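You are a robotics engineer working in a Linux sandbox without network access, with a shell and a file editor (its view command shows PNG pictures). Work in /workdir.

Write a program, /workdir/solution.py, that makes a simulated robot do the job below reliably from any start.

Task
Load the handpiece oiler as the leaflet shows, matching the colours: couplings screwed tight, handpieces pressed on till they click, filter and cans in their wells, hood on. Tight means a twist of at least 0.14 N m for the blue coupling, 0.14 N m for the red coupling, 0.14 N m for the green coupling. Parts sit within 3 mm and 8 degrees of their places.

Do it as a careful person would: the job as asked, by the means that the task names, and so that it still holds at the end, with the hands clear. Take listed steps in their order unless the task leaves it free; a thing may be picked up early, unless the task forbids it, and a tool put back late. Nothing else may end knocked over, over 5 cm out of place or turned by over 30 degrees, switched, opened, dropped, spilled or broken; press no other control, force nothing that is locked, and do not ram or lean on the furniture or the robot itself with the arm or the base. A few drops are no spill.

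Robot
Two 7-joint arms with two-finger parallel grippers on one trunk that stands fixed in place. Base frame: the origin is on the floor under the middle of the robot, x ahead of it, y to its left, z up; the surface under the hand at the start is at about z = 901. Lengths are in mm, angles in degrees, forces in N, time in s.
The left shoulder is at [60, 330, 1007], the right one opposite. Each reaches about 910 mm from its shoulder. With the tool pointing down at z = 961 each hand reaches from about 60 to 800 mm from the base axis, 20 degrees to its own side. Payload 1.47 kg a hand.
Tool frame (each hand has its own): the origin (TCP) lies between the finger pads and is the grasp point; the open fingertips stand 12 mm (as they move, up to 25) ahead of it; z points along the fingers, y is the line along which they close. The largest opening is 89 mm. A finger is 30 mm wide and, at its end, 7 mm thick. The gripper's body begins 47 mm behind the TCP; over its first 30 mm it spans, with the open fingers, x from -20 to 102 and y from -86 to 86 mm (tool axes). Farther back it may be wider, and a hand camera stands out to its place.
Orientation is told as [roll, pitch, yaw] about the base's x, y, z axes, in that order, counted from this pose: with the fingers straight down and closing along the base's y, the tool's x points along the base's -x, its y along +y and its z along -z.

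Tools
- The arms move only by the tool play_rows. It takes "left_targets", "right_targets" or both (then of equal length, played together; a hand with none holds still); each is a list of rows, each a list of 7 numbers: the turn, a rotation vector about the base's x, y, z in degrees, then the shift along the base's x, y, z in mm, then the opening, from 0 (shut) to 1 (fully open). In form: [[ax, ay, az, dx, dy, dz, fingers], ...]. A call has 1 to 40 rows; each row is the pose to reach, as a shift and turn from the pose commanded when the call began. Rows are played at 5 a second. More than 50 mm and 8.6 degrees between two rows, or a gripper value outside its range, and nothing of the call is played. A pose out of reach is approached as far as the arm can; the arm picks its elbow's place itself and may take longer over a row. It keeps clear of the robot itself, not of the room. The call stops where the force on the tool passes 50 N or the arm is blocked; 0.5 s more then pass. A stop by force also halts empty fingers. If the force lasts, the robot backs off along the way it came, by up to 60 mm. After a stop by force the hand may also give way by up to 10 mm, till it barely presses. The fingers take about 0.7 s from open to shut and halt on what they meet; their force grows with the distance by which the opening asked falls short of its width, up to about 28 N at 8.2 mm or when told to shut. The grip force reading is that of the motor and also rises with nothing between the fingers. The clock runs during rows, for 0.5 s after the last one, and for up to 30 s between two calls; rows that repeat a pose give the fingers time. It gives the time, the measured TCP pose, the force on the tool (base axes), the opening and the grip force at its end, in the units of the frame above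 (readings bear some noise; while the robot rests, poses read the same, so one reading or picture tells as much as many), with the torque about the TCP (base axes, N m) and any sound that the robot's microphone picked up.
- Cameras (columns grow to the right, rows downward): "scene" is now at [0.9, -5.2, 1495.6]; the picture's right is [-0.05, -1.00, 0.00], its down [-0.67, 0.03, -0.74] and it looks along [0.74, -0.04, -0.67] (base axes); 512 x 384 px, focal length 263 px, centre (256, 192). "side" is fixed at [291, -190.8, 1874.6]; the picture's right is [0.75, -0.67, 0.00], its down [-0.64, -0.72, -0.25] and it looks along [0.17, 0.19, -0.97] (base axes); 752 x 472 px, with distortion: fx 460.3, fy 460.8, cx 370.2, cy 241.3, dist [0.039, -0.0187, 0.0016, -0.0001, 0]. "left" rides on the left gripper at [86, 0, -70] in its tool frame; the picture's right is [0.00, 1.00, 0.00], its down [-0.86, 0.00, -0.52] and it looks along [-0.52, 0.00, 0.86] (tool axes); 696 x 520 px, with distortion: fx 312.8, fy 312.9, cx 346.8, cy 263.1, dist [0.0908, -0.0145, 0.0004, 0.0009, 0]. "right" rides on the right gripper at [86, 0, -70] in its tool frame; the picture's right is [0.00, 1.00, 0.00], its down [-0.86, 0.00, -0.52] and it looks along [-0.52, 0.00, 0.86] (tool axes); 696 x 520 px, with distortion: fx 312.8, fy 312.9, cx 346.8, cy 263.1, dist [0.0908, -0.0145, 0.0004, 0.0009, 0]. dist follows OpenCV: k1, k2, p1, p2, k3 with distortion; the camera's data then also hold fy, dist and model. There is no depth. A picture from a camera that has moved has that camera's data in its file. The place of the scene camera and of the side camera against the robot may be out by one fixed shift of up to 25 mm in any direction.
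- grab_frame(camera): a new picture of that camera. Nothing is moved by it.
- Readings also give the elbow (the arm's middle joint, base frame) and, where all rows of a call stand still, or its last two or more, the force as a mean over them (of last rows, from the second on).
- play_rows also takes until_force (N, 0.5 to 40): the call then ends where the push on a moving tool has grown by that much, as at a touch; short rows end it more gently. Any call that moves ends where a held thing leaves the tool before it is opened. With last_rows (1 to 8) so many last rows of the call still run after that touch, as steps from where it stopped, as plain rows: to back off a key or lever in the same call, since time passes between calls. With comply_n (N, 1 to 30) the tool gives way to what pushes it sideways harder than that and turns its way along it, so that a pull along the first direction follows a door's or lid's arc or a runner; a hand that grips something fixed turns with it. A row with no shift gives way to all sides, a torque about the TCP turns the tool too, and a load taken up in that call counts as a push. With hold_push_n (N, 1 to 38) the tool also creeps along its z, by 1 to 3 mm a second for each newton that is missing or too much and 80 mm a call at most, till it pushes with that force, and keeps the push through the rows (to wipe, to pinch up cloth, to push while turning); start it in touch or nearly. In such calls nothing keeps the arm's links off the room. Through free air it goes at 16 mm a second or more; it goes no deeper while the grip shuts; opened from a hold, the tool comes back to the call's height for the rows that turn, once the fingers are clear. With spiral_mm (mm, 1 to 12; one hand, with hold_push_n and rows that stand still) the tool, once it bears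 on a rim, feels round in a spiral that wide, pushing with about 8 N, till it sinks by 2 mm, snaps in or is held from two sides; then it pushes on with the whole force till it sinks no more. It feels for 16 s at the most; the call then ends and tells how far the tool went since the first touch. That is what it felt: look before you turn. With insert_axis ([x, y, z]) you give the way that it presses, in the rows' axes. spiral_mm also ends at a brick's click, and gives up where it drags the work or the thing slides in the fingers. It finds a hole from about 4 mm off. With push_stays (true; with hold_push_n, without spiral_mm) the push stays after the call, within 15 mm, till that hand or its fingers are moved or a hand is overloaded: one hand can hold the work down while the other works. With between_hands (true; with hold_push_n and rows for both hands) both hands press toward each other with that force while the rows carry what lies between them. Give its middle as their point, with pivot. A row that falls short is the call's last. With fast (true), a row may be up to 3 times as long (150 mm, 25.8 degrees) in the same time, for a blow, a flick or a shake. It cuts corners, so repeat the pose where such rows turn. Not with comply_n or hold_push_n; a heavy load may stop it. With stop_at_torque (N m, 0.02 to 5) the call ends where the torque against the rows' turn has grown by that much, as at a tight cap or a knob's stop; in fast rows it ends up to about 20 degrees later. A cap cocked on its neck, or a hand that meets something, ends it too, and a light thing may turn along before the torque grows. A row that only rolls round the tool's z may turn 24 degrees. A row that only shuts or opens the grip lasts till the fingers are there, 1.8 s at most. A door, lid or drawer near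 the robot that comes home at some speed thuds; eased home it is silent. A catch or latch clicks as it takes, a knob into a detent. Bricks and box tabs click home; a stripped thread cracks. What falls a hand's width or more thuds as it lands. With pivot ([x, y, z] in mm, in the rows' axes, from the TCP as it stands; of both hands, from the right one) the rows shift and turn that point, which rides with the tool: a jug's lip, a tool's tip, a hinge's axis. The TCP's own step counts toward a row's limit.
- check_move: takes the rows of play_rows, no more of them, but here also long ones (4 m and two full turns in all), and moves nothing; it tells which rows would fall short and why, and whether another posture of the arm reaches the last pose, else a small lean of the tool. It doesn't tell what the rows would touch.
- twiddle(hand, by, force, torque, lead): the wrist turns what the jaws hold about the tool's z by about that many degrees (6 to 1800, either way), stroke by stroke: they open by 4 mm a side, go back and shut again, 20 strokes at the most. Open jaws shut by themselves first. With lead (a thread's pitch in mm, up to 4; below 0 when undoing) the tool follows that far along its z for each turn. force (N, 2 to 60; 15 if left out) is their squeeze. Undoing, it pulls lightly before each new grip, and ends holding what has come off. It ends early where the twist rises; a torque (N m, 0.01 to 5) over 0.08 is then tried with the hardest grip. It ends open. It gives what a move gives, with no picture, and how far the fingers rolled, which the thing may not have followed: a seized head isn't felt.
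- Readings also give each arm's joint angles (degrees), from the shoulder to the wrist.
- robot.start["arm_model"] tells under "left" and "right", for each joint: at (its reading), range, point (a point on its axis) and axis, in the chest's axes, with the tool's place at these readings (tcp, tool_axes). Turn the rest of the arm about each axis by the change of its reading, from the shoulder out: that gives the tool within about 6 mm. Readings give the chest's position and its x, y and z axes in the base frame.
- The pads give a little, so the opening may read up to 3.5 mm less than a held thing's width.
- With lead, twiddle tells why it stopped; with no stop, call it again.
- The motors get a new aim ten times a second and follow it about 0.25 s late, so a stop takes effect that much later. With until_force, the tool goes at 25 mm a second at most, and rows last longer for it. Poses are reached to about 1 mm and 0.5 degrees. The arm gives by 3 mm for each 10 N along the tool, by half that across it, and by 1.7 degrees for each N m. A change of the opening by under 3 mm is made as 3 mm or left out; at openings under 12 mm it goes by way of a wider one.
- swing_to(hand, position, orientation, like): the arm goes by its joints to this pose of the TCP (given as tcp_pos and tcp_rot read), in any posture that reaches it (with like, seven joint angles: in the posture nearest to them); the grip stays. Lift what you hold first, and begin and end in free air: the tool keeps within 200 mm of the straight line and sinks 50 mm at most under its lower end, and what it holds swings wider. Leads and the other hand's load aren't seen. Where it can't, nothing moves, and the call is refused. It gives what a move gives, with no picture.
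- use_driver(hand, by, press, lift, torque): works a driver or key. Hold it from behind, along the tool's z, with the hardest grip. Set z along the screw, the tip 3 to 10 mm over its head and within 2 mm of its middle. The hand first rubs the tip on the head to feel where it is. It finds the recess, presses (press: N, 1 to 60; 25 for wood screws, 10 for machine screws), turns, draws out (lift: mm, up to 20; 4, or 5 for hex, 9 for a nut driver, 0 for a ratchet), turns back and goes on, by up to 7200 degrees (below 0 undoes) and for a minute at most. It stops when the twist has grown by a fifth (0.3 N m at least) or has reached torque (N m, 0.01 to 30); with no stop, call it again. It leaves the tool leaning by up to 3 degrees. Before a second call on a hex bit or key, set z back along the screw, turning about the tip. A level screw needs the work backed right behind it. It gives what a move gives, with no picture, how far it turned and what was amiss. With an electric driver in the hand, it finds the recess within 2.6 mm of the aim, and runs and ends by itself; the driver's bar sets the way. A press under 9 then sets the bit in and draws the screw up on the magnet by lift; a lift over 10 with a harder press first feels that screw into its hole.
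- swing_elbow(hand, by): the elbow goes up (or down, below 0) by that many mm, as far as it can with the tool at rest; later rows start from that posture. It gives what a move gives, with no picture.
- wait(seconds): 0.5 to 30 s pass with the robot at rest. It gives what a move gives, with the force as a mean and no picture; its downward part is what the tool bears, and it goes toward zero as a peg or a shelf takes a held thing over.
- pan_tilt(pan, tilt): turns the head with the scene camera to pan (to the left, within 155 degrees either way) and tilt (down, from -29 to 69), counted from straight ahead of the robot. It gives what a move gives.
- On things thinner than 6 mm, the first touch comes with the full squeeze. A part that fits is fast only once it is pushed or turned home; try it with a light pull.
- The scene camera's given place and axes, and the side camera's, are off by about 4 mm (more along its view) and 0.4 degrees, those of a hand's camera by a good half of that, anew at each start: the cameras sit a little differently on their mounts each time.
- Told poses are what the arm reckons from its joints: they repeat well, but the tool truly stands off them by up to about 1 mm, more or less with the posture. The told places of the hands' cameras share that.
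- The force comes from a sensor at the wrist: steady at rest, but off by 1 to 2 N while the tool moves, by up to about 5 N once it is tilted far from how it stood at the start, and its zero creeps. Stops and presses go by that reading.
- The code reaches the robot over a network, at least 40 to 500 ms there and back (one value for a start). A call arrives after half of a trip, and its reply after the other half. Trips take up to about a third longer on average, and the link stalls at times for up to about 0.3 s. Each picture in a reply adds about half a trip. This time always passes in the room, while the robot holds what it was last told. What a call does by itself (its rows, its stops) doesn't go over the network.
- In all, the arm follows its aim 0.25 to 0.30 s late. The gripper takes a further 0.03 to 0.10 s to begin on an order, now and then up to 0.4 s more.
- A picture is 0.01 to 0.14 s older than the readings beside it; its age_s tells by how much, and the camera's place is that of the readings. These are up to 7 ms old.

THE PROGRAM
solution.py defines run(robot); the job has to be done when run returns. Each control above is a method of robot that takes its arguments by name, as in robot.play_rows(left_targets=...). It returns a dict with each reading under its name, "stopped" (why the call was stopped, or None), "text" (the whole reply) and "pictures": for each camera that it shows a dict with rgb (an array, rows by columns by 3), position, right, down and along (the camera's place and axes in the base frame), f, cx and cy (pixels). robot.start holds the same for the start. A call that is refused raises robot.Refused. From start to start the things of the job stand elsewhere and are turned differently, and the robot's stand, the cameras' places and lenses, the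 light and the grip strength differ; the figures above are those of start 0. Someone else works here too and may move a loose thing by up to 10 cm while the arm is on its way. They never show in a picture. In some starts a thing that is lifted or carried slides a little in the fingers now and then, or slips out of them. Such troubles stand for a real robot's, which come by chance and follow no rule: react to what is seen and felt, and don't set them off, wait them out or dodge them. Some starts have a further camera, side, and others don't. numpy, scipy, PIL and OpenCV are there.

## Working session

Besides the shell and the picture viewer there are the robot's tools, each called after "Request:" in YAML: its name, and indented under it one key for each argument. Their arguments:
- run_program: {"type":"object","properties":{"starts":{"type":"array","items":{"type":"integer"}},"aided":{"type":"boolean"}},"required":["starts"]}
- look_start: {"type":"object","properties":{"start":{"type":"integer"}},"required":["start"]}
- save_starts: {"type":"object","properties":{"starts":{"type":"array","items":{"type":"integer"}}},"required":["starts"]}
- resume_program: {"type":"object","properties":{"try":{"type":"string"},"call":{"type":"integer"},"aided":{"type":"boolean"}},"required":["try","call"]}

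Start 0 reads:
time: 0.0
left_tcp_pos: [377.6, 107.0, 1217.9]
left_tcp_rot: [0.0, 0.0, 0.0]
left_force: [-0.1, -0.3, 0.0]
left_wrist_torque: [0.05, -0.01, 0.0]
left_finger_gap: 88.8
left_gripper_force: 0.0
left_joint angles: [41.0, -10.4, -4.9, 86.0, -0.9, 104.3, -144.0]
left_elbow: [62.1, 334.0, 1305.0]
right_tcp_pos: [346.9, -181.7, 1213.6]
right_tcp_rot: [0.0, 0.0, 0.0]
right_force: [0.1, -0.1, -0.1]
right_wrist_torque: [0.01, 0.02, 0.0]
right_finger_gap: 88.8
right_gripper_force: 0.0
right_joint angles: [66.8, -26.3, -25.3, 97.4, -11.4, 106.4, -139.4]
right_elbow: [46.0, -419.0, 1291.0]
chest position: [-0.0, 0.2, 1007.0]
chest axes: [[1.0, -0.0001, 0.0], [0.0001, 1.0, 0.0], [0.0, 0.0, 1.0]]
head pan, tilt: [-2.9, 42.1]
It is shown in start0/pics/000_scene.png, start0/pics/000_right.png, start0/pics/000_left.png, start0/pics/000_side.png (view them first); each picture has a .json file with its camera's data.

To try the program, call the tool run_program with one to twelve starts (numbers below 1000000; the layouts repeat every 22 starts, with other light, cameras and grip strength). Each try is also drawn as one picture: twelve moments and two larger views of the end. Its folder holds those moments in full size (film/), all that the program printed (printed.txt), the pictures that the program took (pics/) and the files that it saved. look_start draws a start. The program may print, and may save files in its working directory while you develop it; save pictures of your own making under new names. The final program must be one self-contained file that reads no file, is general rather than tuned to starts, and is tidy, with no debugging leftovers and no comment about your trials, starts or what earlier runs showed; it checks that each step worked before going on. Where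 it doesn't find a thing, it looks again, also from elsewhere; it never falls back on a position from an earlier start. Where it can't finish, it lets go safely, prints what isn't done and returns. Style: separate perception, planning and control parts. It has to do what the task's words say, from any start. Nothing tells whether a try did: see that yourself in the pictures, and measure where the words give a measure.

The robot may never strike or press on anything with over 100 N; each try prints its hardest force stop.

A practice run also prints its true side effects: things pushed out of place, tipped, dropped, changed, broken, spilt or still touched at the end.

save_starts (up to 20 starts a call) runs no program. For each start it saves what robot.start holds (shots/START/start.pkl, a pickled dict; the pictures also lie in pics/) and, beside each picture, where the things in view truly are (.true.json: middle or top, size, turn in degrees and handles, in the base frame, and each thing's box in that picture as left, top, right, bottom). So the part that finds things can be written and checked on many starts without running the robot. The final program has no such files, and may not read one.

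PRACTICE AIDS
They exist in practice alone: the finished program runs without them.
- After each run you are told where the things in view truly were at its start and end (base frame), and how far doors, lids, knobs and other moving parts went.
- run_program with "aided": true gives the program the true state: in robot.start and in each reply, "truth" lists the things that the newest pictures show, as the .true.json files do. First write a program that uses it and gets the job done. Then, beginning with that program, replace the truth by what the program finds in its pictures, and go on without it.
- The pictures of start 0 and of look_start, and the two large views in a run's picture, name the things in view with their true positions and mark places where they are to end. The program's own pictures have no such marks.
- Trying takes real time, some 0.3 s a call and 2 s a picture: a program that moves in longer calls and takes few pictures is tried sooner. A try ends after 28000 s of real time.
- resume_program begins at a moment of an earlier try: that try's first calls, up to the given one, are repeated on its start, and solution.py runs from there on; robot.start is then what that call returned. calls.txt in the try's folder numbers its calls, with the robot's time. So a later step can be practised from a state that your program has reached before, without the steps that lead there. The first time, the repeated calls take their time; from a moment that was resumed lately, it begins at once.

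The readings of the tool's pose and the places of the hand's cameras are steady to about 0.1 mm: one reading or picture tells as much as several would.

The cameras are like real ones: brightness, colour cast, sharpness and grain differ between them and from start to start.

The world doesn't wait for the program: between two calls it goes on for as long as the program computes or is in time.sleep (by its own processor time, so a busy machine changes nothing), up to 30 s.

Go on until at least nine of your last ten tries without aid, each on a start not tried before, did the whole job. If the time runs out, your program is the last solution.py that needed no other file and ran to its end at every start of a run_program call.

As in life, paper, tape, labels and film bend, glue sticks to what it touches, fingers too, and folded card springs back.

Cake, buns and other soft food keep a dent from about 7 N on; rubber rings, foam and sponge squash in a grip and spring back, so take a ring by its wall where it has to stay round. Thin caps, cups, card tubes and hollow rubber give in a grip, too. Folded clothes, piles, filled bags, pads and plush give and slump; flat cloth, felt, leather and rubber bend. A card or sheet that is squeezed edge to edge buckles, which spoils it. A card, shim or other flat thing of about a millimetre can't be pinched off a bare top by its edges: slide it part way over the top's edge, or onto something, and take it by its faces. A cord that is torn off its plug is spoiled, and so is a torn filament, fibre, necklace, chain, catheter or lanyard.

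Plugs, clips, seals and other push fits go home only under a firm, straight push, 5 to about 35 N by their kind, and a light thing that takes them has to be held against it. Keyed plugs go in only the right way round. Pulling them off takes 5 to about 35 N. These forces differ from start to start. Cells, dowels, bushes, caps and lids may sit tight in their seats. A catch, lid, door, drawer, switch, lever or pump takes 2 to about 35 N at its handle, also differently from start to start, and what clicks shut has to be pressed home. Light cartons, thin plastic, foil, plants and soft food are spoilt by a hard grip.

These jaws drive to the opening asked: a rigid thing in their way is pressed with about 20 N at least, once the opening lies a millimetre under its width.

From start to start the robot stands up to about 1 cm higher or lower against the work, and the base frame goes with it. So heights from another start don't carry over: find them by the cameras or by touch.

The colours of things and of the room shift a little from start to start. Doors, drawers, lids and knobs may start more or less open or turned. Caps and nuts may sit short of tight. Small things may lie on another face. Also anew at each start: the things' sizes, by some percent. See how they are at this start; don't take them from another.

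```bash
cd /workdir; ls -laR . | head -50; cat start0/pics/*.json; nproc; free -g; python3 -c "import cv2, scipy, numpy; print(cv2.__version__, scipy.__version__, numpy.__version__)"; python3 --version; pip list 2>/dev/null
```

```text
.:
total 16
drwxr-xr-x  4 agent agent 4096 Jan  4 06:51 .
drwxr-xr-x 22 root  root  4096 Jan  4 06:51 ..
drwxr-xr-x  2 agent agent 4096 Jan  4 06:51 pics
drwxr-xr-x  3 agent agent 4096 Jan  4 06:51 start0

./pics:
total 8
drwxr-xr-x 2 agent agent 4096 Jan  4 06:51 .
drwxr-xr-x 4 agent agent 4096 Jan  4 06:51 ..

./start0:
total 12
drwxr-xr-x 3 agent agent 4096 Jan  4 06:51 .
drwxr-xr-x 4 agent agent 4096 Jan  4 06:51 ..
drwxr-xr-x 2 agent agent 4096 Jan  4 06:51 pics

./start0/pics:
total 1724
drwxr-xr-x 2 agent agent   4096 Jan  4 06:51 .
drwxr-xr-x 3 agent agent   4096 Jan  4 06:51 ..
-rw-r--r-- 1 agent agent    269 Jan  1  1970 000_left.json
-rw-r--r-- 1 agent agent 438759 Jan  1  1970 000_left.png
-rw-r--r-- 1 agent agent    271 Jan  1  1970 000_right.json
-rw-r--r-- 1 agent agent 436952 Jan  1  1970 000_right.png
-rw-r--r-- 1 agent agent    194 Jan  1  1970 000_scene.json
-rw-r--r-- 1 agent agent 270966 Jan  1  1970 000_scene.png
-rw-r--r-- 1 agent agent    275 Jan  1  1970 000_side.json
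-rw-r--r-- 1 agent agent 583926 Jan  1  1970 000_side.png
{"position": [290.9, 107.0, 1288.1], "right": [-0.0004, 1.0, 0.0007], "down": [0.8554, -0.0, 0.5182], "along": [0.5182, 0.0008, -0.8554], "f": 312.8, "cx": 346.8, "cy": 263.1, "fy": 312.9, "dist": [0.0908, -0.0145, 0.0004, 0.0009, 0], "model": "radial", "age_s": 0.029}{"position": [262.4, -181.2, 1283.8], "right": [0.0003, 1.0, 0.0017], "down": [0.8557, -0.0011, 0.5175], "along": [0.5175, 0.0012, -0.8557], "f": 312.8, "cx": 346.8, "cy": 263.1, "fy": 312.9, "dist": [0.0908, -0.0145, 0.0004, 0.0009, 0], "model": "radial", "age_s": 0.03}{"position": [0.9, -5.2, 1495.6], "right": [-0.0509, -0.9987, 0.0], "down": [-0.6697, 0.0341, -0.7419], "along": [0.7409, -0.0378, -0.6705], "f": 263.4, "cx": 256.0, "cy": 192.0, "age_s": 0.026}{"position": [291.0, -190.8, 1874.6], "right": [0.7457, -0.6663, 0.0], "down": [-0.6448, -0.7217, -0.2518], "along": [0.1678, 0.1878, -0.9678], "f": 460.3, "cx": 370.2, "cy": 241.3, "fy": 460.8, "dist": [0.039, -0.0187, 0.0016, -0.0001, 0], "model": "radial", "age_s": 0.035}2
               total        used        free      shared  buff/cache   available
Mem:               3           0           3           0           0           3
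Swap:              0           0           0
4.12.0 1.16.1 2.3.5
Python 3.13.15
```

View /workdir/start0/pics/000_scene.png

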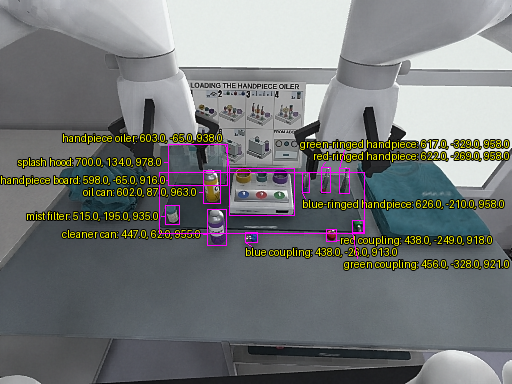

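View /workdir/start0/pics/000_right.png

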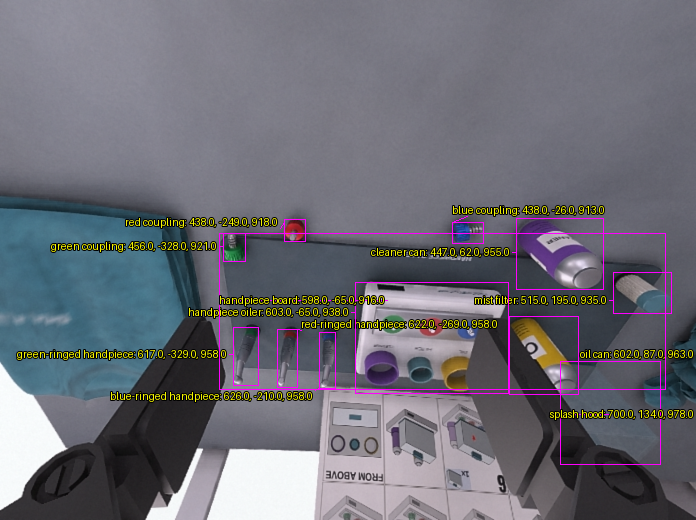

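View /workdir/start0/pics/000_left.png

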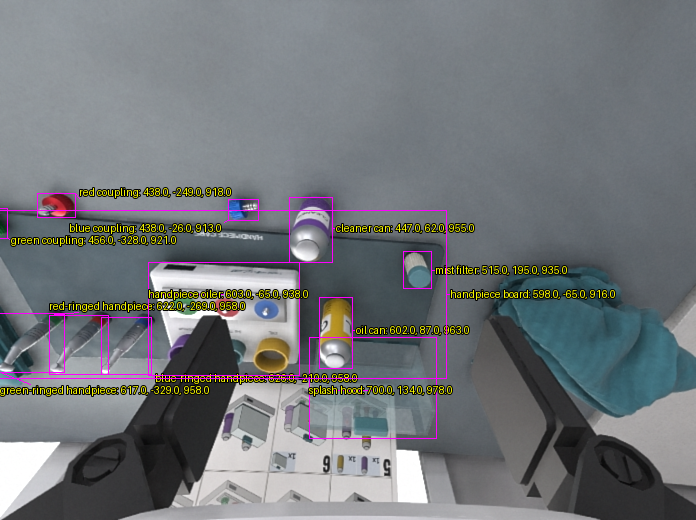

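View /workdir/start0/pics/000_side.png

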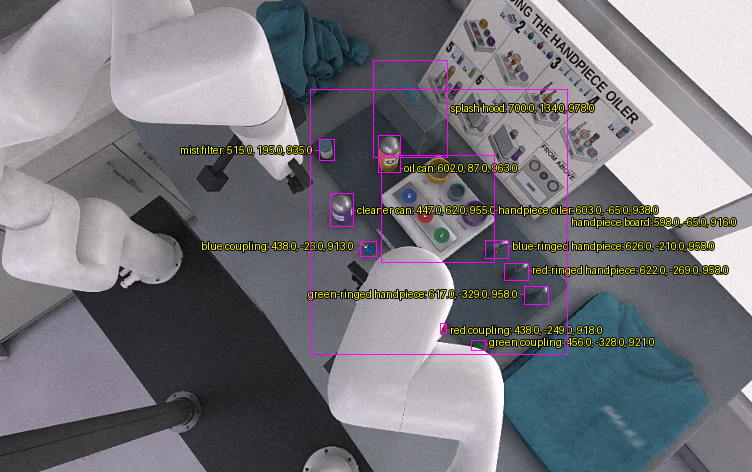

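Request:
save_starts:
  starts: [0,1,2,3,4,5,6,7,8,9,10,11,12,13,14,15,16,17,18,19]

```text
shots/0: start.pkl, pics/000_scene.true.json, pics/000_right.true.json, pics/000_left.true.json, pics/000_side.true.json
shots/1: start.pkl, pics/000_scene.true.json, pics/000_right.true.json, pics/000_left.true.json, pics/000_side.true.json
shots/2: start.pkl, pics/000_scene.true.json, pics/000_right.true.json, pics/000_left.true.json, pics/000_side.true.json
shots/3: start.pkl, pics/000_scene.true.json, pics/000_right.true.json, pics/000_left.true.json, pics/000_side.true.json
shots/4: start.pkl, pics/000_scene.true.json, pics/000_right.true.json, pics/000_left.true.json, pics/000_side.true.json
shots/5: start.pkl, pics/000_scene.true.json, pics/000_right.true.json, pics/000_left.true.json, pics/000_side.true.json
shots/6: start.pkl, pics/000_scene.true.json, pics/000_right.true.json, pics/000_left.true.json, pics/000_side.true.json
shots/7: start.pkl, pics/000_scene.true.json, pics/000_right.true.json, pics/000_left.true.json, pics/000_side.true.json
shots/8: start.pkl, pics/000_scene.true.json, pics/000_right.true.json, pics/000_left.true.json, pics/000_side.true.json
shots/9: start.pkl, pics/000_scene.true.json, pics/000_right.true.json, pics/000_left.true.json, pics/000_side.true.json
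shots/10: start.pkl, pics/000_scene.true.json, pics/000_right.true.json, pics/000_left.true.json, pics/000_side.true.json
shots/11: start.pkl, pics/000_scene.true.json, pics/000_right.true.json, pics/000_left.true.json, pics/000_side.true.json
shots/12: start.pkl, pics/000_scene.true.json, pics/000_right.true.json, pics/000_left.true.json, pics/000_side.true.json
shots/13: start.pkl, pics/000_scene.true.json, pics/000_right.true.json, pics/000_left.true.json, pics/000_side.true.json
shots/14: start.pkl, pics/000_scene.true.json, pics/000_right.true.json, pics/000_left.true.json, pics/000_side.true.json
shots/15: start.pkl, pics/000_scene.true.json, pics/000_right.true.json, pics/000_left.true.json, pics/000_side.true.json
shots/16: start.pkl, pics/000_scene.true.json, pics/000_right.true.json, pics/000_left.true.json, pics/000_side.true.json
shots/17: start.pkl, pics/000_scene.true.json, pics/000_right.true.json, pics/000_left.true.json, pics/000_side.true.json
shots/18: start.pkl, pics/000_scene.true.json, pics/000_right.true.json, pics/000_left.true.json, pics/000_side.true.json
shots/19: start.pkl, pics/000_scene.true.json, pics/000_right.true.json, pics/000_left.true.json, pics/000_side.true.json
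```

Request:
save_starts:
  starts: [20,21,22,23,44]

```text
shots/20: start.pkl, pics/000_scene.true.json, pics/000_right.true.json, pics/000_left.true.json, pics/000_side.true.json
shots/21: start.pkl, pics/000_scene.true.json, pics/000_right.true.json, pics/000_left.true.json, pics/000_side.true.json
shots/22: start.pkl, pics/000_scene.true.json, pics/000_right.true.json, pics/000_left.true.json, pics/000_side.true.json
shots/23: start.pkl, pics/000_scene.true.json, pics/000_right.true.json, pics/000_left.true.json, pics/000_side.true.json
shots/44: start.pkl, pics/000_scene.true.json, pics/000_right.true.json, pics/000_left.true.json, pics/000_side.true.json
```

```bash
cd /workdir; ls -R shots/0; cat shots/0/pics/000_scene.true.json; python3 -c "
import pickle
d=pickle.load(open('shots/0/start.pkl','rb'))
for k,v in d.items():
    if k!='pictures': print(k,':',v)
for k,v in d['pictures'].items(): print(k,{a:b for a,b in v.items() if a!='rgb'})
"
```

```text
shots/0:
pics
start.pkl

shots/0/pics:
000_left.json
000_left.png
000_left.true.json
000_right.json
000_right.png
000_right.true.json
000_scene.json
000_scene.png
000_scene.true.json
000_side.json
000_side.png
000_side.true.json
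{"time_s": 0.0, "things": [{"name": "oil can", "centre": [602.0, 87.0, 963.0], "size": [42.0, 42.0, 108.0], "yaw": -95.0, "tilt": 0, "foot_top_z": [909.0, 1017.0], "box": [203, 170, 220, 203]}, {"name": "cleaner can", "centre": [447.0, 62.0, 955.0], "size": [42.0, 42.0, 108.0], "yaw": 175.0, "tilt": 0, "foot_top_z": [901.0, 1009.0], "box": [207, 209, 226, 245]}, {"name": "mist filter", "centre": [515.0, 195.0, 935.0], "size": [28.0, 28.0, 52.0], "yaw": -177.0, "tilt": 0, "foot_top_z": [909.0, 961.0], "box": [165, 205, 179, 224]}, {"name": "splash hood", "centre": [700.0, 134.0, 978.0], "size": [167.0, 56.0, 138.0], "yaw": -95.0, "tilt": 0, "foot_top_z": [909.0, 1047.0], "box": [168, 144, 227, 185]}, {"name": "blue coupling", "centre": [438.0, -26.0, 913.0], "size": [24.0, 24.0, 32.0], "yaw": -79.0, "tilt": 90, "foot_top_z": [901.0, 925.0], "box": [245, 232, 257, 242]}, {"name": "blue-ringed handpiece", "centre": [626.0, -210.0, 958.0], "size": [19.0, 25.0, 89.0], "yaw": -120.0, "tilt": 0, "foot_top_z": [913.0, 1002.0], "box": [302, 172, 309, 192]}, {"name": "red coupling", "centre": [438.0, -249.0, 918.0], "size": [24.0, 24.0, 32.0], "yaw": 139.0, "tilt": 0, "foot_top_z": [901.0, 934.0], "box": [326, 229, 336, 241]}, {"name": "red-ringed handpiece", "centre": [622.0, -269.0, 958.0], "size": [19.0, 25.0, 89.0], "yaw": -95.0, "tilt": 0, "foot_top_z": [913.0, 1002.0], "box": [321, 167, 330, 192]}, {"name": "green coupling", "centre": [456.0, -328.0, 921.0], "size": [24.0, 24.0, 32.0], "yaw": 170.0, "tilt": 90, "foot_top_z": [909.0, 933.0], "box": [352, 220, 363, 232]}, {"name": "green-ringed handpiece", "centre": [617.0, -329.0, 958.0], "size": [19.0, 25.0, 89.0], "yaw": -70.0, "tilt": 0, "foot_top_z": [913.0, 1002.0], "box": [339, 168, 349, 193]}, {"name": "handpiece oiler",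 "centre": [603.0, -65.0, 938.0], "size": [189.0, 163.0, 58.0], "yaw": -95.0, "tilt": 0, "foot_top_z": [909.0, 967.0], "box": [229, 168, 294, 215]}, {"name": "handpiece board", "centre": [598.0, -65.0, 916.0], "size": [590.0, 252.0, 28.0], "yaw": -95.0, "tilt": 0, "foot_top_z": [901.0, 930.0], "box": [159, 172, 364, 233]}]}stopped : None
text : time: 0.0
left_tcp_pos: [377.6, 107.0, 1217.9]
left_tcp_rot: [0.0, 0.0, 0.0]
left_force: [-0.1, -0.3, 0.0]
left_wrist_torque: [0.05, -0.01, 0.0]
left_finger_gap: 88.8
left_gripper_force: 0.0
left_joint angles: [41.0, -10.4, -4.9, 86.0, -0.9, 104.3, -144.0]
left_elbow: [62.1, 334.0, 1305.0]
right_tcp_pos: [346.9, -181.7, 1213.6]
right_tcp_rot: [0.0, 0.0, 0.0]
right_force: [0.1, -0.1, -0.1]
right_wrist_torque: [0.01, 0.02, 0.0]
right_finger_gap: 88.8
right_gripper_force: 0.0
right_joint angles: [66.8, -26.3, -25.3, 97.4, -11.4, 106.4, -139.4]
right_elbow: [46.0, -419.0, 1291.0]
chest position: [-0.0, 0.2, 1007.0]
chest axes: [[1.0, -0.0001, 0.0], [0.0001, 1.0, 0.0], [0.0, 0.0, 1.0]]
head pan, tilt: [-2.9, 42.1]
time : 0.0
left_tcp_pos : [377.6, 107.0, 1217.9]
left_tcp_rot : [0.0, 0.0, 0.0]
left_force : [-0.1, -0.3, 0.0]
left_wrist_torque : [0.05, -0.01, 0.0]
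left_finger_gap : 88.8
left_gripper_force : 0.0
left_joint angles : [41.0, -10.4, -4.9, 86.0, -0.9, 104.3, -144.0]
left_elbow : [62.1, 334.0, 1305.0]
right_tcp_pos : [346.9, -181.7, 1213.6]
right_tcp_rot : [0.0, 0.0, 0.0]
right_force : [0.1, -0.1, -0.1]
right_wrist_torque : [0.01, 0.02, 0.0]
right_finger_gap : 88.8
right_gripper_force : 0.0
right_joint angles : [66.8, -26.3, -25.3, 97.4, -11.4, 106.4, -139.4]
right_elbow : [46.0, -419.0, 1291.0]
chest position : [-0.0, 0.2, 1007.0]
chest axes : [[1.0, -0.0001, 0.0], [0.0001, 1.0, 0.0], [0.0, 0.0, 1.0]]
head pan, tilt : [-2.9, 42.1]
arm_model : {'left': {'at': [41.0, -10.37, -4.91, 85.99, -0.91, 104.31, -144.04], 'range': [[-175.0, 175.0], [-116.0, 118.0], [-175.0, 175.0], [-3.0, 181.0], [-175.0, 175.0], [-95.0, 178.0], [-175.0, 175.0]], 'point': [[60.0, 330.0, 0.0], [60.0, 330.0, 0.0], [20.2, 364.6, 288.2], [62.0, 334.2, 297.6], [315.8, 151.7, 457.6], [315.8, 151.7, 457.6], [377.4, 107.1, 360.6]], 'axis': [[0.0, 0.0, -1.0], [0.656, 0.7547, 0.0], [0.1359, -0.1181, -0.9837], [0.5901, 0.8072, -0.0154], [-0.7844, 0.5686, -0.2477], [0.5869, 0.8096, 0.0], [-0.0005, 0.0003, 1.0]], 'slides': [False, False, False, False, False, False, False], 'tcp': [377.5, 107.1, 210.8], 'tool_axes': [[-1.0, -0.0003, -0.0005], [-0.0003, 1.0, -0.0003], [0.0005, -0.0003, -1.0]]}, 'right': {'at': [66.83, -26.34, -25.33, 97.36, -11.37, 106.42, -139.4], 'range': [[-175.0, 175.0], [-116.0, 118.0], [-175.0, 175.0], [-3.0, 181.0], [-175.0, 175.0], [-95.0, 178.0], [-175.0, 175.0]], 'point': [[60.0, -330.0, 0.0], [60.0, -330.0, 0.0], [8.8, -449.5, 262.6], [46.2, -419.3, 283.6], [289.4, -231.2, 453.4], [289.4, -231.2, 453.4], [347.1, -181.7, 356.4]], 'axis': [[0.0, 0.0, 1.0], [-0.9194, 0.3934, 0.0], [-0.1746, -0.408, 0.8962], [-0.6802, 0.7081, 0.1898], [0.7285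, 0.6239, 0.2829], [-0.6507, 0.7594, 0.0008], [-0.0003, 0.0008, -1.0]], 'slides': [False, False, False, False, False, False, False], 'tcp': [347.0, -181.6, 206.6], 'tool_axes': [[-1.0, 0.0001, 0.0003], [0.0001, 1.0, 0.0008], [-0.0003, 0.0008, -1.0]]}}
scene {'position': array([ 9.0000e-01, -5.2000e+00,  1.4956e+03]), 'right': array([-0.0509, -0.9987,  0.    ]), 'down': array([-0.6697,  0.0341, -0.7419]), 'along': array([ 0.7409, -0.0378, -0.6705]), 'f': 263.4, 'cx': 256.0, 'cy': 192.0, 'age_s': 0.026}
right {'position': array([ 262.4, -181.2, 1283.8]), 'right': array([3.0e-04, 1.0e+00, 1.7e-03]), 'down': array([ 0.8557, -0.0011,  0.5175]), 'along': array([ 0.5175,  0.0012, -0.8557]), 'f': 312.8, 'cx': 346.8, 'cy': 263.1, 'fy': 312.9, 'dist': array([ 0.0908, -0.0145,  0.0004,  0.0009,  0.    ]), 'model': 'radial', 'age_s': 0.03}
left {'position': array([ 290.9,  107. , 1288.1]), 'right': array([-4.e-04,  1.e+00,  7.e-04]), 'down': array([ 0.8554, -0.    ,  0.5182]), 'along': array([ 5.182e-01,  8.000e-04, -8.554e-01]), 'f': 312.8, 'cx': 346.8, 'cy': 263.1, 'fy': 312.9, 'dist': array([ 0.0908, -0.0145,  0.0004,  0.0009,  0.    ]), 'model': 'radial', 'age_s': 0.029}
side {'position': array([ 291. , -190.8, 1874.6]), 'right': array([ 0.7457, -0.6663,  0.    ]), 'down': array([-0.6448, -0.7217, -0.2518]), 'along': array([ 0.1678,  0.1878, -0.9678]), 'f': 460.3, 'cx': 370.2, 'cy': 241.3, 'fy': 460.8, 'dist': array([ 0.039 , -0.0187,  0.0016, -0.0001,  0.    ]), 'model': 'radial', 'age_s': 0.035}
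```

```bash
cd /workdir; mkdir -p dev tmp; cat > dev/truth.py <<'E'
import json,glob,pickle,sys
def truth(s):
    T={}
    for f in glob.glob(f'/workdir/shots/{s}/pics/*.true.json'):
        for t in json.load(open(f))['things']:
            T[t['name']]=t
    return T
if __name__=='__main__':
  for s in list(range(24))+[44]:
    T=truth(s); d=pickle.load(open(f'/workdir/shots/{s}/start.pkl','rb'))
    print('==',s,list(d['pictures']),d['left_tcp_pos'],d['right_tcp_pos'],d['head pan, tilt'],d['chest position'])
    for n in sorted(T):
        t=T[n]; print('  ',n[:14].ljust(14),*[int(v) for v in t['centre']],'|',*[int(v) for v in t['size']],'|',t['yaw'],t['tilt'],t['foot_top_z'][0],{k:v for k,v in t.items() if k not in('name','centre','size','yaw','tilt','foot_top_z','box')} or '')
E
python3 dev/truth.py | head -170
```

```text
== 0 ['scene', 'right', 'left', 'side'] [377.6, 107.0, 1217.9] [346.9, -181.7, 1213.6] [-2.9, 42.1] [-0.0, 0.2, 1007.0]
   blue coupling  438 -26 913 | 24 24 32 | -79.0 90 901.0 
   blue-ringed ha 626 -210 958 | 19 25 89 | -120.0 0 913.0 
   cleaner can    447 62 955 | 42 42 108 | 175.0 0 901.0 
   green coupling 456 -328 921 | 24 24 32 | 170.0 90 909.0 
   green-ringed h 617 -329 958 | 19 25 89 | -70.0 0 913.0 
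   handpiece boar 598 -65 916 | 590 252 28 | -95.0 0 901.0 
   handpiece oile 603 -65 938 | 189 163 58 | -95.0 0 909.0 
   mist filter    515 195 935 | 28 28 52 | -177.0 0 909.0 
   oil can        602 87 963 | 42 42 108 | -95.0 0 909.0 
   red coupling   438 -249 918 | 24 24 32 | 139.0 0 901.0 
   red-ringed han 622 -269 958 | 19 25 89 | -95.0 0 913.0 
   splash hood    700 134 978 | 167 56 138 | -95.0 0 909.0 
== 1 ['scene', 'right', 'left', 'side'] [382.9, 81.9, 1171.3] [315.8, -231.7, 1170.9] [-5.6, 46.1] [0.0, 0.1, 1006.9]
   blue coupling  402 -287 907 | 24 24 33 | -113.0 90 894.0 
   blue-ringed ha 640 -165 951 | 19 25 90 | -113.0 0 906.0 
   cleaner can    471 -38 956 | 42 42 109 | 134.0 0 902.0 
   green coupling 495 -173 914 | 24 24 33 | 43.0 90 902.0 
   green-ringed h 645 -287 951 | 19 25 90 | -63.0 0 906.0 
   handpiece boar 591 -21 908 | 607 269 27 | -88.0 0 894.0 
   handpiece oile 597 -20 931 | 191 165 58 | -88.0 0 902.0 
   mist filter    431 96 921 | 28 28 53 | 134.0 0 894.0 
   oil can        519 198 956 | 42 42 109 | -118.0 0 902.0 
   red coupling   728 -275 914 | 24 24 33 | 77.0 90 902.0 
   red-ringed han 643 -226 951 | 19 25 90 | -88.0 0 906.0 
   splash hood    673 196 972 | 169 56 140 | -88.0 0 902.0 
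== 2 ['scene', 'right', 'left', 'side'] [332.8, 623.1, 1153.3] [461.1, -654.1, 1133.2] [-2.4, 34.1] [0.1, 0.2, 1006.8]
   blue coupling  494 44 912 | 25 25 34 | 73.0 90 899.0 
   blue-ringed ha 652 -75 950 | 19 26 93 | -112.0 0 903.0 
   cleaner can    605 310 956 | 43 43 112 | 166.0 0 900.0 Traceback (most recent call last):
  File "/workdir/dev/truth.py", line 13, in <module>
    t=T[n]; print('  ',n[:14].ljust(14),*[int(v) for v in t['centre']],'|',*[int(v) for v in t['size']],'|',t['yaw'],t['tilt'],t['foot_top_z'][0],{k:v for k,v in t.items() if k not in('name','centre','size','yaw','tilt','foot_top_z','box')} or '')
                                                                                             ~^^^^^^^^
KeyError: 'size'
```

```bash
cd /workdir; python3 -c "
import cv2,numpy as np
ims=[]
for s in range(12):
    im=cv2.imread(f'shots/{s}/pics/000_scene.png')[60:300,96:416]
    im=cv2.resize(im,None,fx=1.6,fy=1.6,interpolation=cv2.INTER_CUBIC)
    cv2.putText(im,str(s),(5,20),0,0.7,(0,0,255),2)
    ims.append(im)
cv2.imwrite('tmp/m.png',np.vstack([np.hstack(ims[i:i+3]) for i in range(0,12,3)]))
"
```

```text
(no output)
```

View /workdir/tmp/m.png

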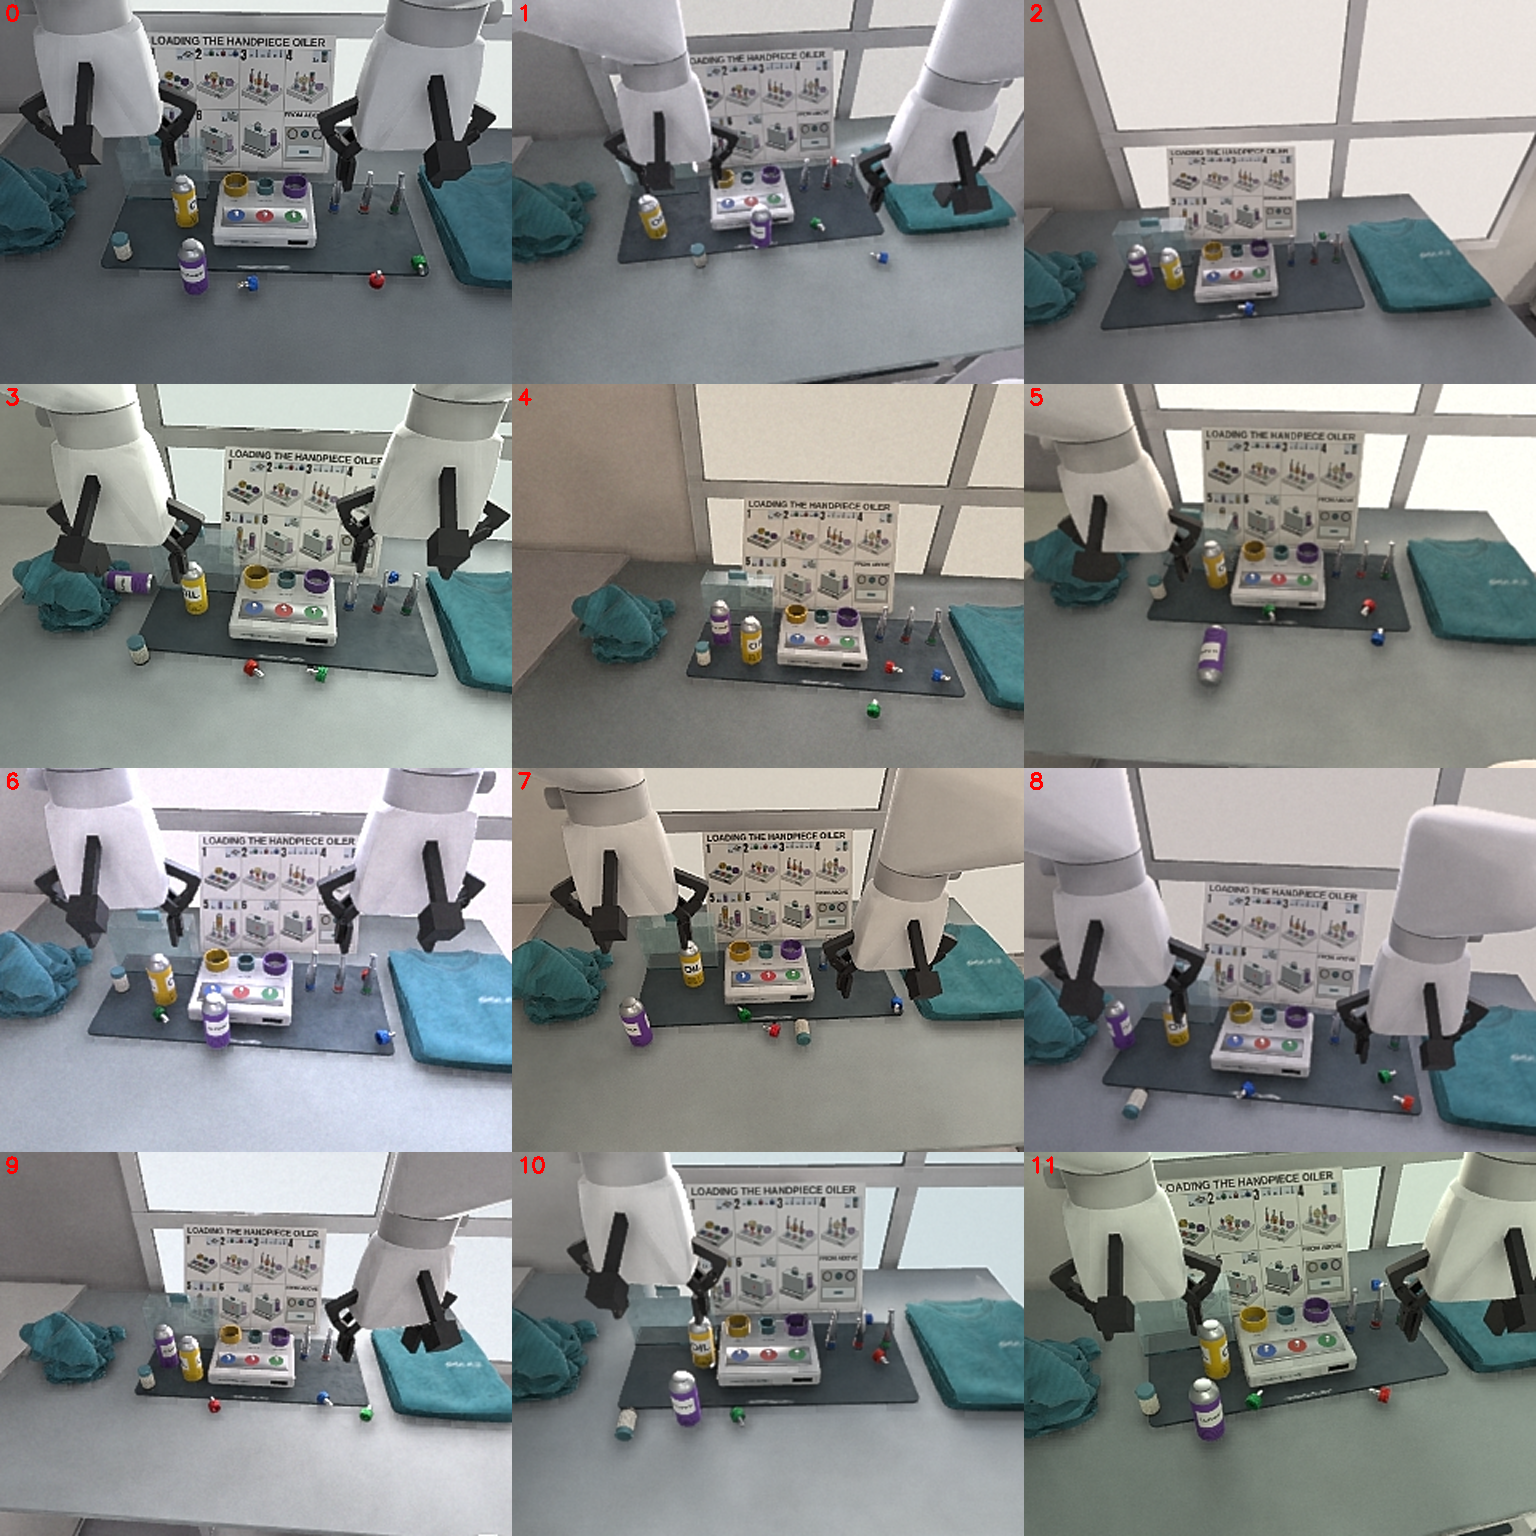

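```bash
cd /workdir; cat > dev/truth.py <<'E'
import json,glob,pickle,sys
import numpy as np
def truth(s):
    T={}
    for f in glob.glob(f'/workdir/shots/{s}/pics/*.true.json'):
        for t in json.load(open(f))['things']:
            if t['name'] not in T or 'size' in t: T[t['name']]=t
    return T
if __name__=='__main__':
  for s in list(range(24))+[44]:
    T=truth(s); d=pickle.load(open(f'/workdir/shots/{s}/start.pkl','rb'))
    o=T['handpiece oiler']
    print('==',s,len(d['pictures']),[int(v) for v in d['left_tcp_pos']],[int(v) for v in d['right_tcp_pos']],d['left_tcp_rot'],d['right_tcp_rot'],'oiler',o['centre'],o['size'],o['yaw'],o['foot_top_z'],'board',T['handpiece board']['size'])
    a=np.radians(o['yaw']+90);R=np.array([[np.cos(a),np.sin(a)],[-np.sin(a),np.cos(a)]])
    out=[]
    for n in sorted(T):
        t=T[n]
        if n.startswith('handp'): continue
        if 'size' not in t: out.append(str(t)); continue
        r=R@(np.array(t['centre'][:2])-o['centre'][:2])
        out.append(f"{n[:3]+n.split()[-1][0].upper()}({r[0]:.0f},{r[1]:.0f},{t['foot_top_z'][0]-o['foot_top_z'][0]:.0f} y{(t['yaw']-o['yaw']+180)%360-180:.0f} t{t['tilt']})")
    print('  ',' '.join(out))
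E
python3 dev/truth.py
```

```text
== 0 4 [377, 107, 1217] [346, -181, 1213] [0.0, 0.0, 0.0] [0.0, 0.0, 0.0] oiler [603.0, -65.0, 938.0] [189.0, 163.0, 58.0] -95.0 [909.0, 967.0] board [590.0, 252.0, 28.0]
   bluC(-168,24,-8 y16 t90) bluH(36,-142,4 y-25 t0) cleC(-166,113,-8 y-90 t0) greC(-124,-275,0 y-95 t90) greH(37,-262,4 y25 t0) misF(-110,251,0 y-82 t0) oilC(-14,151,0 y0 t0) redC(-148,-198,-8 y-126 t0) redH(37,-202,4 y0 t0) splH(79,207,0 y0 t0)
== 1 4 [382, 81, 1171] [315, -231, 1170] [0.0, 0.1, 0.1] [0.0, 0.0, 0.0] oiler [597.0, -20.0, 931.0] [191.0, 165.0, 58.0] -88.0 [902.0, 960.0] board [607.0, 269.0, 27.0]
   bluC(-204,-260,-8 y-25 t90) bluH(38,-146,4 y-25 t0) cleC(-127,-14,0 y-138 t0) greC(-107,-149,0 y131 t90) greH(39,-269,4 y25 t0) misF(-162,122,-8 y-138 t0) oilC(-70,221,0 y-30 t0) redC(122,-259,0 y165 t90) redH(39,-207,4 y0 t0) splH(83,213,0 y0 t0)Traceback (most recent call last):
  File "/workdir/dev/truth.py", line 12, in <module>
    o=T['handpiece oiler']
      ~^^^^^^^^^^^^^^^^^^^
KeyError: 'handpiece oiler'
```

```bash
cd /workdir; python3 -c "
import cv2,numpy as np
ims=[]
for s in range(12,24):
    im=cv2.imread(f'shots/{s}/pics/000_scene.png')[90:290,96:416]
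    im=cv2.resize(im,None,fx=1.6,fy=1.6,interpolation=cv2.INTER_CUBIC)
    cv2.putText(im,str(s),(5,20),0,0.7,(0,0,255),2)
    ims.append(im)
cv2.imwrite('tmp/m.png',np.vstack([np.hstack(ims[i:i+3]) for i in range(0,12,3)]))
"
```

```text
(no output)
```

View /workdir/tmp/m.png

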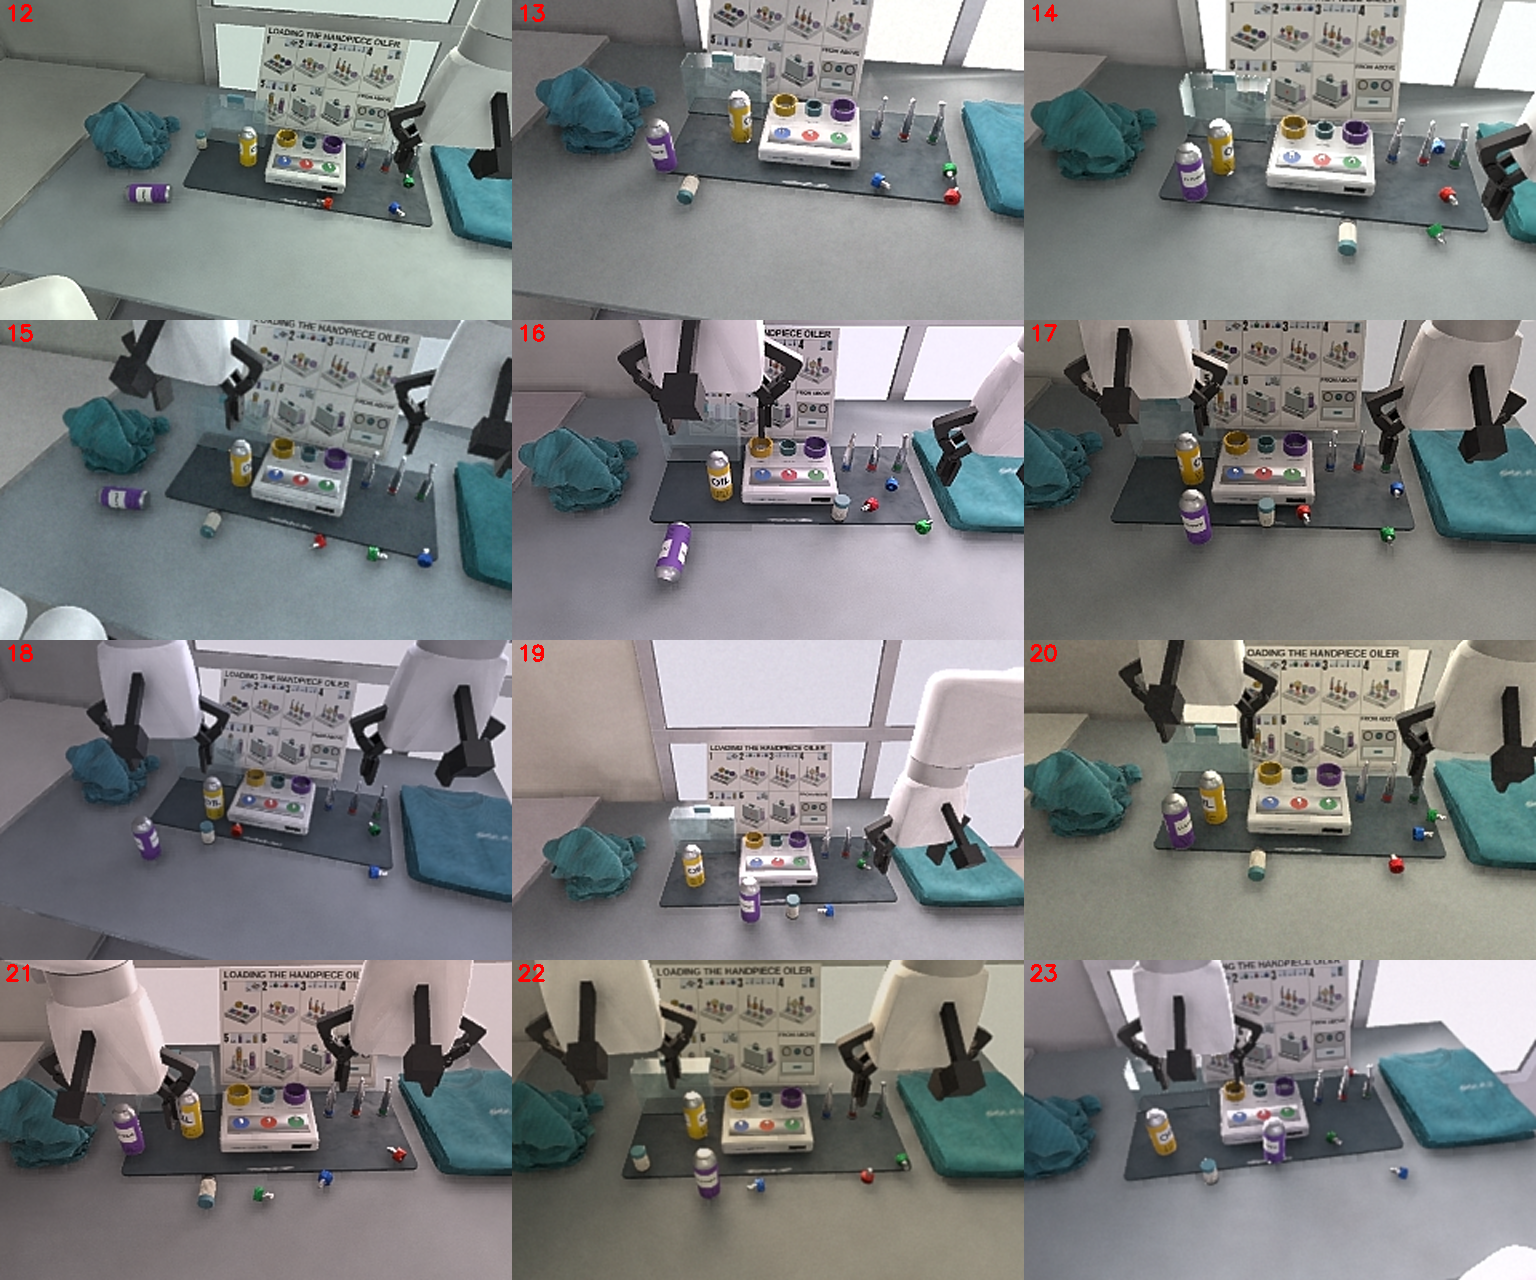

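```bash
cd /workdir; cat shots/2/pics/000_scene.true.json; echo; cat > dev/truth.py <<'E'
import json,glob,pickle,sys
import numpy as np
def truth(s):
    T={}
    for f in glob.glob(f'/workdir/shots/{s}/pics/*.true.json'):
        for t in json.load(open(f))['things']:
            if t['name'] not in T or 'size' in t: T[t['name']]=t
    return T
if __name__=='__main__':
  for s in list(range(24))+[44]:
    T=truth(s); d=pickle.load(open(f'/workdir/shots/{s}/start.pkl','rb'))
    o=T.get('handpiece oiler')
    if o is None: print('no oiler',s); continue
    print('==',s,len(d['pictures']),[int(v) for v in d['left_tcp_pos']],[int(v) for v in d['right_tcp_pos']],'oiler',o['centre'],o['size'],o['yaw'],o['foot_top_z'],'board',T['handpiece board']['size'])
    a=np.radians(o['yaw']+90);R=np.array([[np.cos(a),np.sin(a)],[-np.sin(a),np.cos(a)]])
    out=[]
    for n in sorted(T):
        t=T[n]
        if n.startswith('handp'): continue
        if 'size' not in t: out.append(str(t)); continue
        r=R@(np.array(t['centre'][:2])-o['centre'][:2])
        out.append(f"{n[:3]+n.split()[-1][0].upper()}({r[0]:.0f},{r[1]:.0f},{t['foot_top_z'][0]-o['foot_top_z'][0]:.0f} y{(t['yaw']-o['yaw']+180)%360-180:.0f} t{t['tilt']})")
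    print('  ',' '.join(out))
E
python3 dev/truth.py
```

```text
{"time_s": 0.0, "things": [{"name": "oil can", "centre": [589.0, 228.0, 956.0], "size": [43.0, 43.0, 112.0], "yaw": -87.0, "tilt": 0, "foot_top_z": [900.0, 1012.0], "box": [180, 215, 196, 241]}, {"name": "cleaner can", "centre": [605.0, 310.0, 956.0], "size": [43.0, 43.0, 112.0], "yaw": 166.0, "tilt": 0, "foot_top_z": [900.0, 1012.0], "box": [160, 213, 177, 239]}, {"name": "mist filter", "centre": [749.0, 343.0, 919.0], "size": [29.0, 29.0, 54.0], "yaw": 116.0, "tilt": 0, "foot_top_z": [892.0, 946.0], "box": [169, 204, 178, 216]}, {"name": "splash hood", "centre": [678.0, 289.0, 971.0], "size": [174.0, 58.0, 144.0], "yaw": -87.0, "tilt": 0, "foot_top_z": [900.0, 1043.0], "box": [151, 196, 202, 229]}, {"name": "blue coupling", "centre": [494.0, 44.0, 912.0], "size": [25.0, 25.0, 34.0], "yaw": 73.0, "tilt": 90, "foot_top_z": [899.0, 925.0], "box": [230, 250, 240, 257]}, {"name": "blue-ringed handpiece", "centre": [652.0, -75.0, 950.0], "size": [19.0, 26.0, 93.0], "yaw": -112.0, "tilt": 0, "foot_top_z": [903.0, 996.0], "box": [261, 207, 265, 226]}, {"name": "red coupling", "centre": [717.0, -211.0, 912.0], "size": [25.0, 25.0, 34.0], "yaw": 50.0, "tilt": 90, "foot_top_z": [899.0, 925.0]}, {"name": "red-ringed handpiece", "centre": [656.0, -137.0, 950.0], "size": [19.0, 26.0, 93.0], "yaw": -87.0, "tilt": 0, "foot_top_z": [903.0, 996.0], "box": [275, 206, 280, 225]}, {"name": "green coupling", "centre": [765.0, -188.0, 904.0], "size": [25.0, 25.0, 34.0], "yaw": -73.0, "tilt": 90, "foot_top_z": [892.0, 917.0]}, {"name": "green-ringed handpiece", "centre": [659.0, -199.0, 950.0], "size": [19.0, 26.0, 93.0], "yaw": -62.0, "tilt": 0, "foot_top_z": [903.0, 996.0], "box": [289, 205, 294, 224]}, {"name": "rumpled scrub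 top", "centre": [571.0, 551.0, 935.0], "corners": [[505.0, 457.0, 895.0], [722.0, 495.0, 899.0], [667.0, 641.0, 893.0], [492.0, 610.0, 953.0]], "top_z": 1036.0, "own_corners": [[584.0, 457.0, 895.0], [551.0, 560.0, 893.0], [704.0, 478.0, 904.0], [515.0, 479.0, 893.0]], "lies_open": 0.12, "neck": [597.0, 663.0, 896.0], "box": [60, 214, 142, 266]}, {"name": "folded scrub top", "centre": [657.0, -407.0, 920.0], "corners": [[485.0, -557.0, 919.0], [801.0, -537.0, 928.0], [779.0, -255.0, 928.0], [489.0, -282.0, 928.0]], "top_z": 931.0, "box": [298, 196, 392, 252]}, {"name": "folded scrub top", "centre": [651.0, -402.0, 901.0], "corners": [[473.0, -543.0, 902.0], [811.0, -513.0, 905.0], [779.0, -256.0, 909.0], [466.0, -294.0, 902.0]], "top_z": 911.0, "box": [298, 204, 388, 256]}]}
== 0 4 [377, 107, 1217] [346, -181, 1213] oiler [603.0, -65.0, 938.0] [189.0, 163.0, 58.0] -95.0 [909.0, 967.0] board [590.0, 252.0, 28.0]
   bluC(-168,24,-8 y16 t90) bluH(36,-142,4 y-25 t0) cleC(-166,113,-8 y-90 t0) greC(-124,-275,0 y-95 t90) greH(37,-262,4 y25 t0) misF(-110,251,0 y-82 t0) oilC(-14,151,0 y0 t0) redC(-148,-198,-8 y-126 t0) redH(37,-202,4 y0 t0) splH(79,207,0 y0 t0)
== 1 4 [382, 81, 1171] [315, -231, 1170] oiler [597.0, -20.0, 931.0] [191.0, 165.0, 58.0] -88.0 [902.0, 960.0] board [607.0, 269.0, 27.0]
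   bluC(-204,-260,-8 y-25 t90) bluH(38,-146,4 y-25 t0) cleC(-127,-14,0 y-138 t0) greC(-107,-149,0 y131 t90) greH(39,-269,4 y25 t0) misF(-162,122,-8 y-138 t0) oilC(-70,221,0 y-30 t0) redC(122,-259,0 y165 t90) redH(39,-207,4 y0 t0) splH(83,213,0 y0 t0)
no oiler 2
== 3 4 [336, 201, 1226] [376, -107, 1232] oiler [591.0, 34.0, 948.0] [218.0, 188.0, 66.0] -89.0 [915.0, 982.0] board [610.0, 258.0, 29.0]
   bluC(152,-268,-13 y126 t90) bluH(34,-147,4 y-25 t0) cleC(43,380,-12 y93 t87) greC(-161,-70,-8 y167 t90) greH(34,-270,4 y25 t0) misF(-158,277,-8 y84 t0) oilC(-9,197,0 y76 t0) redC(-170,45,-8 y-34 t90) redH(35,-209,4 y0 t0) splH(82,214,0 y0 t0)
no oiler 4
== 5 4 [343, 189, 1187] [285, -519, 1265] oiler [603.0, 20.0, 949.0] [211.0, 182.0, 64.0] -92.0 [917.0, 981.0] board [590.0, 260.0, 28.0]
   bluC(-157,-221,-8 y68 t90) bluH(37,-142,4 y-25 t0) cleC(-235,118,-17 y6 t91) greC(-118,12,0 y-68 t90) greH(37,-261,4 y25 t0) misF(-69,281,0 y3 t0) oilC(-14,153,0 y0 t0) redC(-90,-201,0 y-125 t90) redH(37,-202,4 y0 t0) splH(65,212,0 y174 t0)
== 6 4 [371, 123, 1243] [353, -169, 1242] oiler [599.0, 2.0, 948.0] [210.0, 181.0, 64.0] -97.0 [916.0, 979.0] board [615.0, 263.0, 27.0]
   bluC(-102,-293,0 y24 t90) bluH(37,-148,3 y-25 t0) cleC(-132,35,0 y-63 t0) greC(-93,157,0 y-41 t90) greH(38,-271,3 y25 t0) misF(-8,275,0 y-12 t0) oilC(-31,169,0 y-162 t0) redC(85,-281,0 y74 t90) redH(39,-210,3 y0 t0) splH(82,216,0 y0 t0)
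== 7 4 [374, 113, 1235] [341, -192, 1162] oiler [643.0, -67.0, 938.0] [201.0, 174.0, 61.0] -92.0 [907.0, 968.0] board [600.0, 253.0, 29.0]
   bluC(-120,-281,0 y-112 t90) bluH(35,-145,4 y-25 t0) cleC(-166,270,-8 y-127 t0) greC(-120,60,0 y119 t90) greH(35,-266,4 y25 t0) misF(-173,-64,-14 y-1 t90) oilC(-0,175,0 y106 t0) redC(-164,2,-8 y157 t90) redH(35,-206,4 y0 t0) splH(80,210,0 y0 t0)
== 8 4 [351, 174, 1228] [365, -140, 1156] oiler [637.0, 52.0, 930.0] [196.0, 169.0, 60.0] -95.0 [900.0, 960.0] board [619.0, 268.0, 27.0]
   bluC(-140,20,-2 y142 t90) bluH(36,-148,4 y-25 t0) cleC(-27,307,0 y-164 t0) {'name': 'folded scrub top', 'centre': [614.0, -427.0, 921.0], 'corners': [[422.0, -550.0, 920.0], [737.0, -577.0, 929.0], [757.0, -294.0, 929.0], [466.0, -278.0, 929.0]], 'top_z': 932.0, 'box': [485, 287, 695, 488]} greC(-64,-253,-2 y120 t90) greH(36,-274,4 y25 t0) misF(-181,215,-10 y-180 t90) oilC(-4,192,0 y126 t0) redC(-126,-271,-2 y69 t90) redH(37,-212,4 y0 t0) splH(86,216,0 y0 t0)Traceback (most recent call last):
  File "/workdir/dev/truth.py", line 14, in <module>
    print('==',s,len(d['pictures']),[int(v) for v in d['left_tcp_pos']],[int(v) for v in d['right_tcp_pos']],'oiler',o['centre'],o['size'],o['yaw'],o['foot_top_z'],'board',T['handpiece board']['size'])
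                                                                                                                                                                            ~^^^^^^^^^^^^^^^^^^^
KeyError: 'handpiece board'
```

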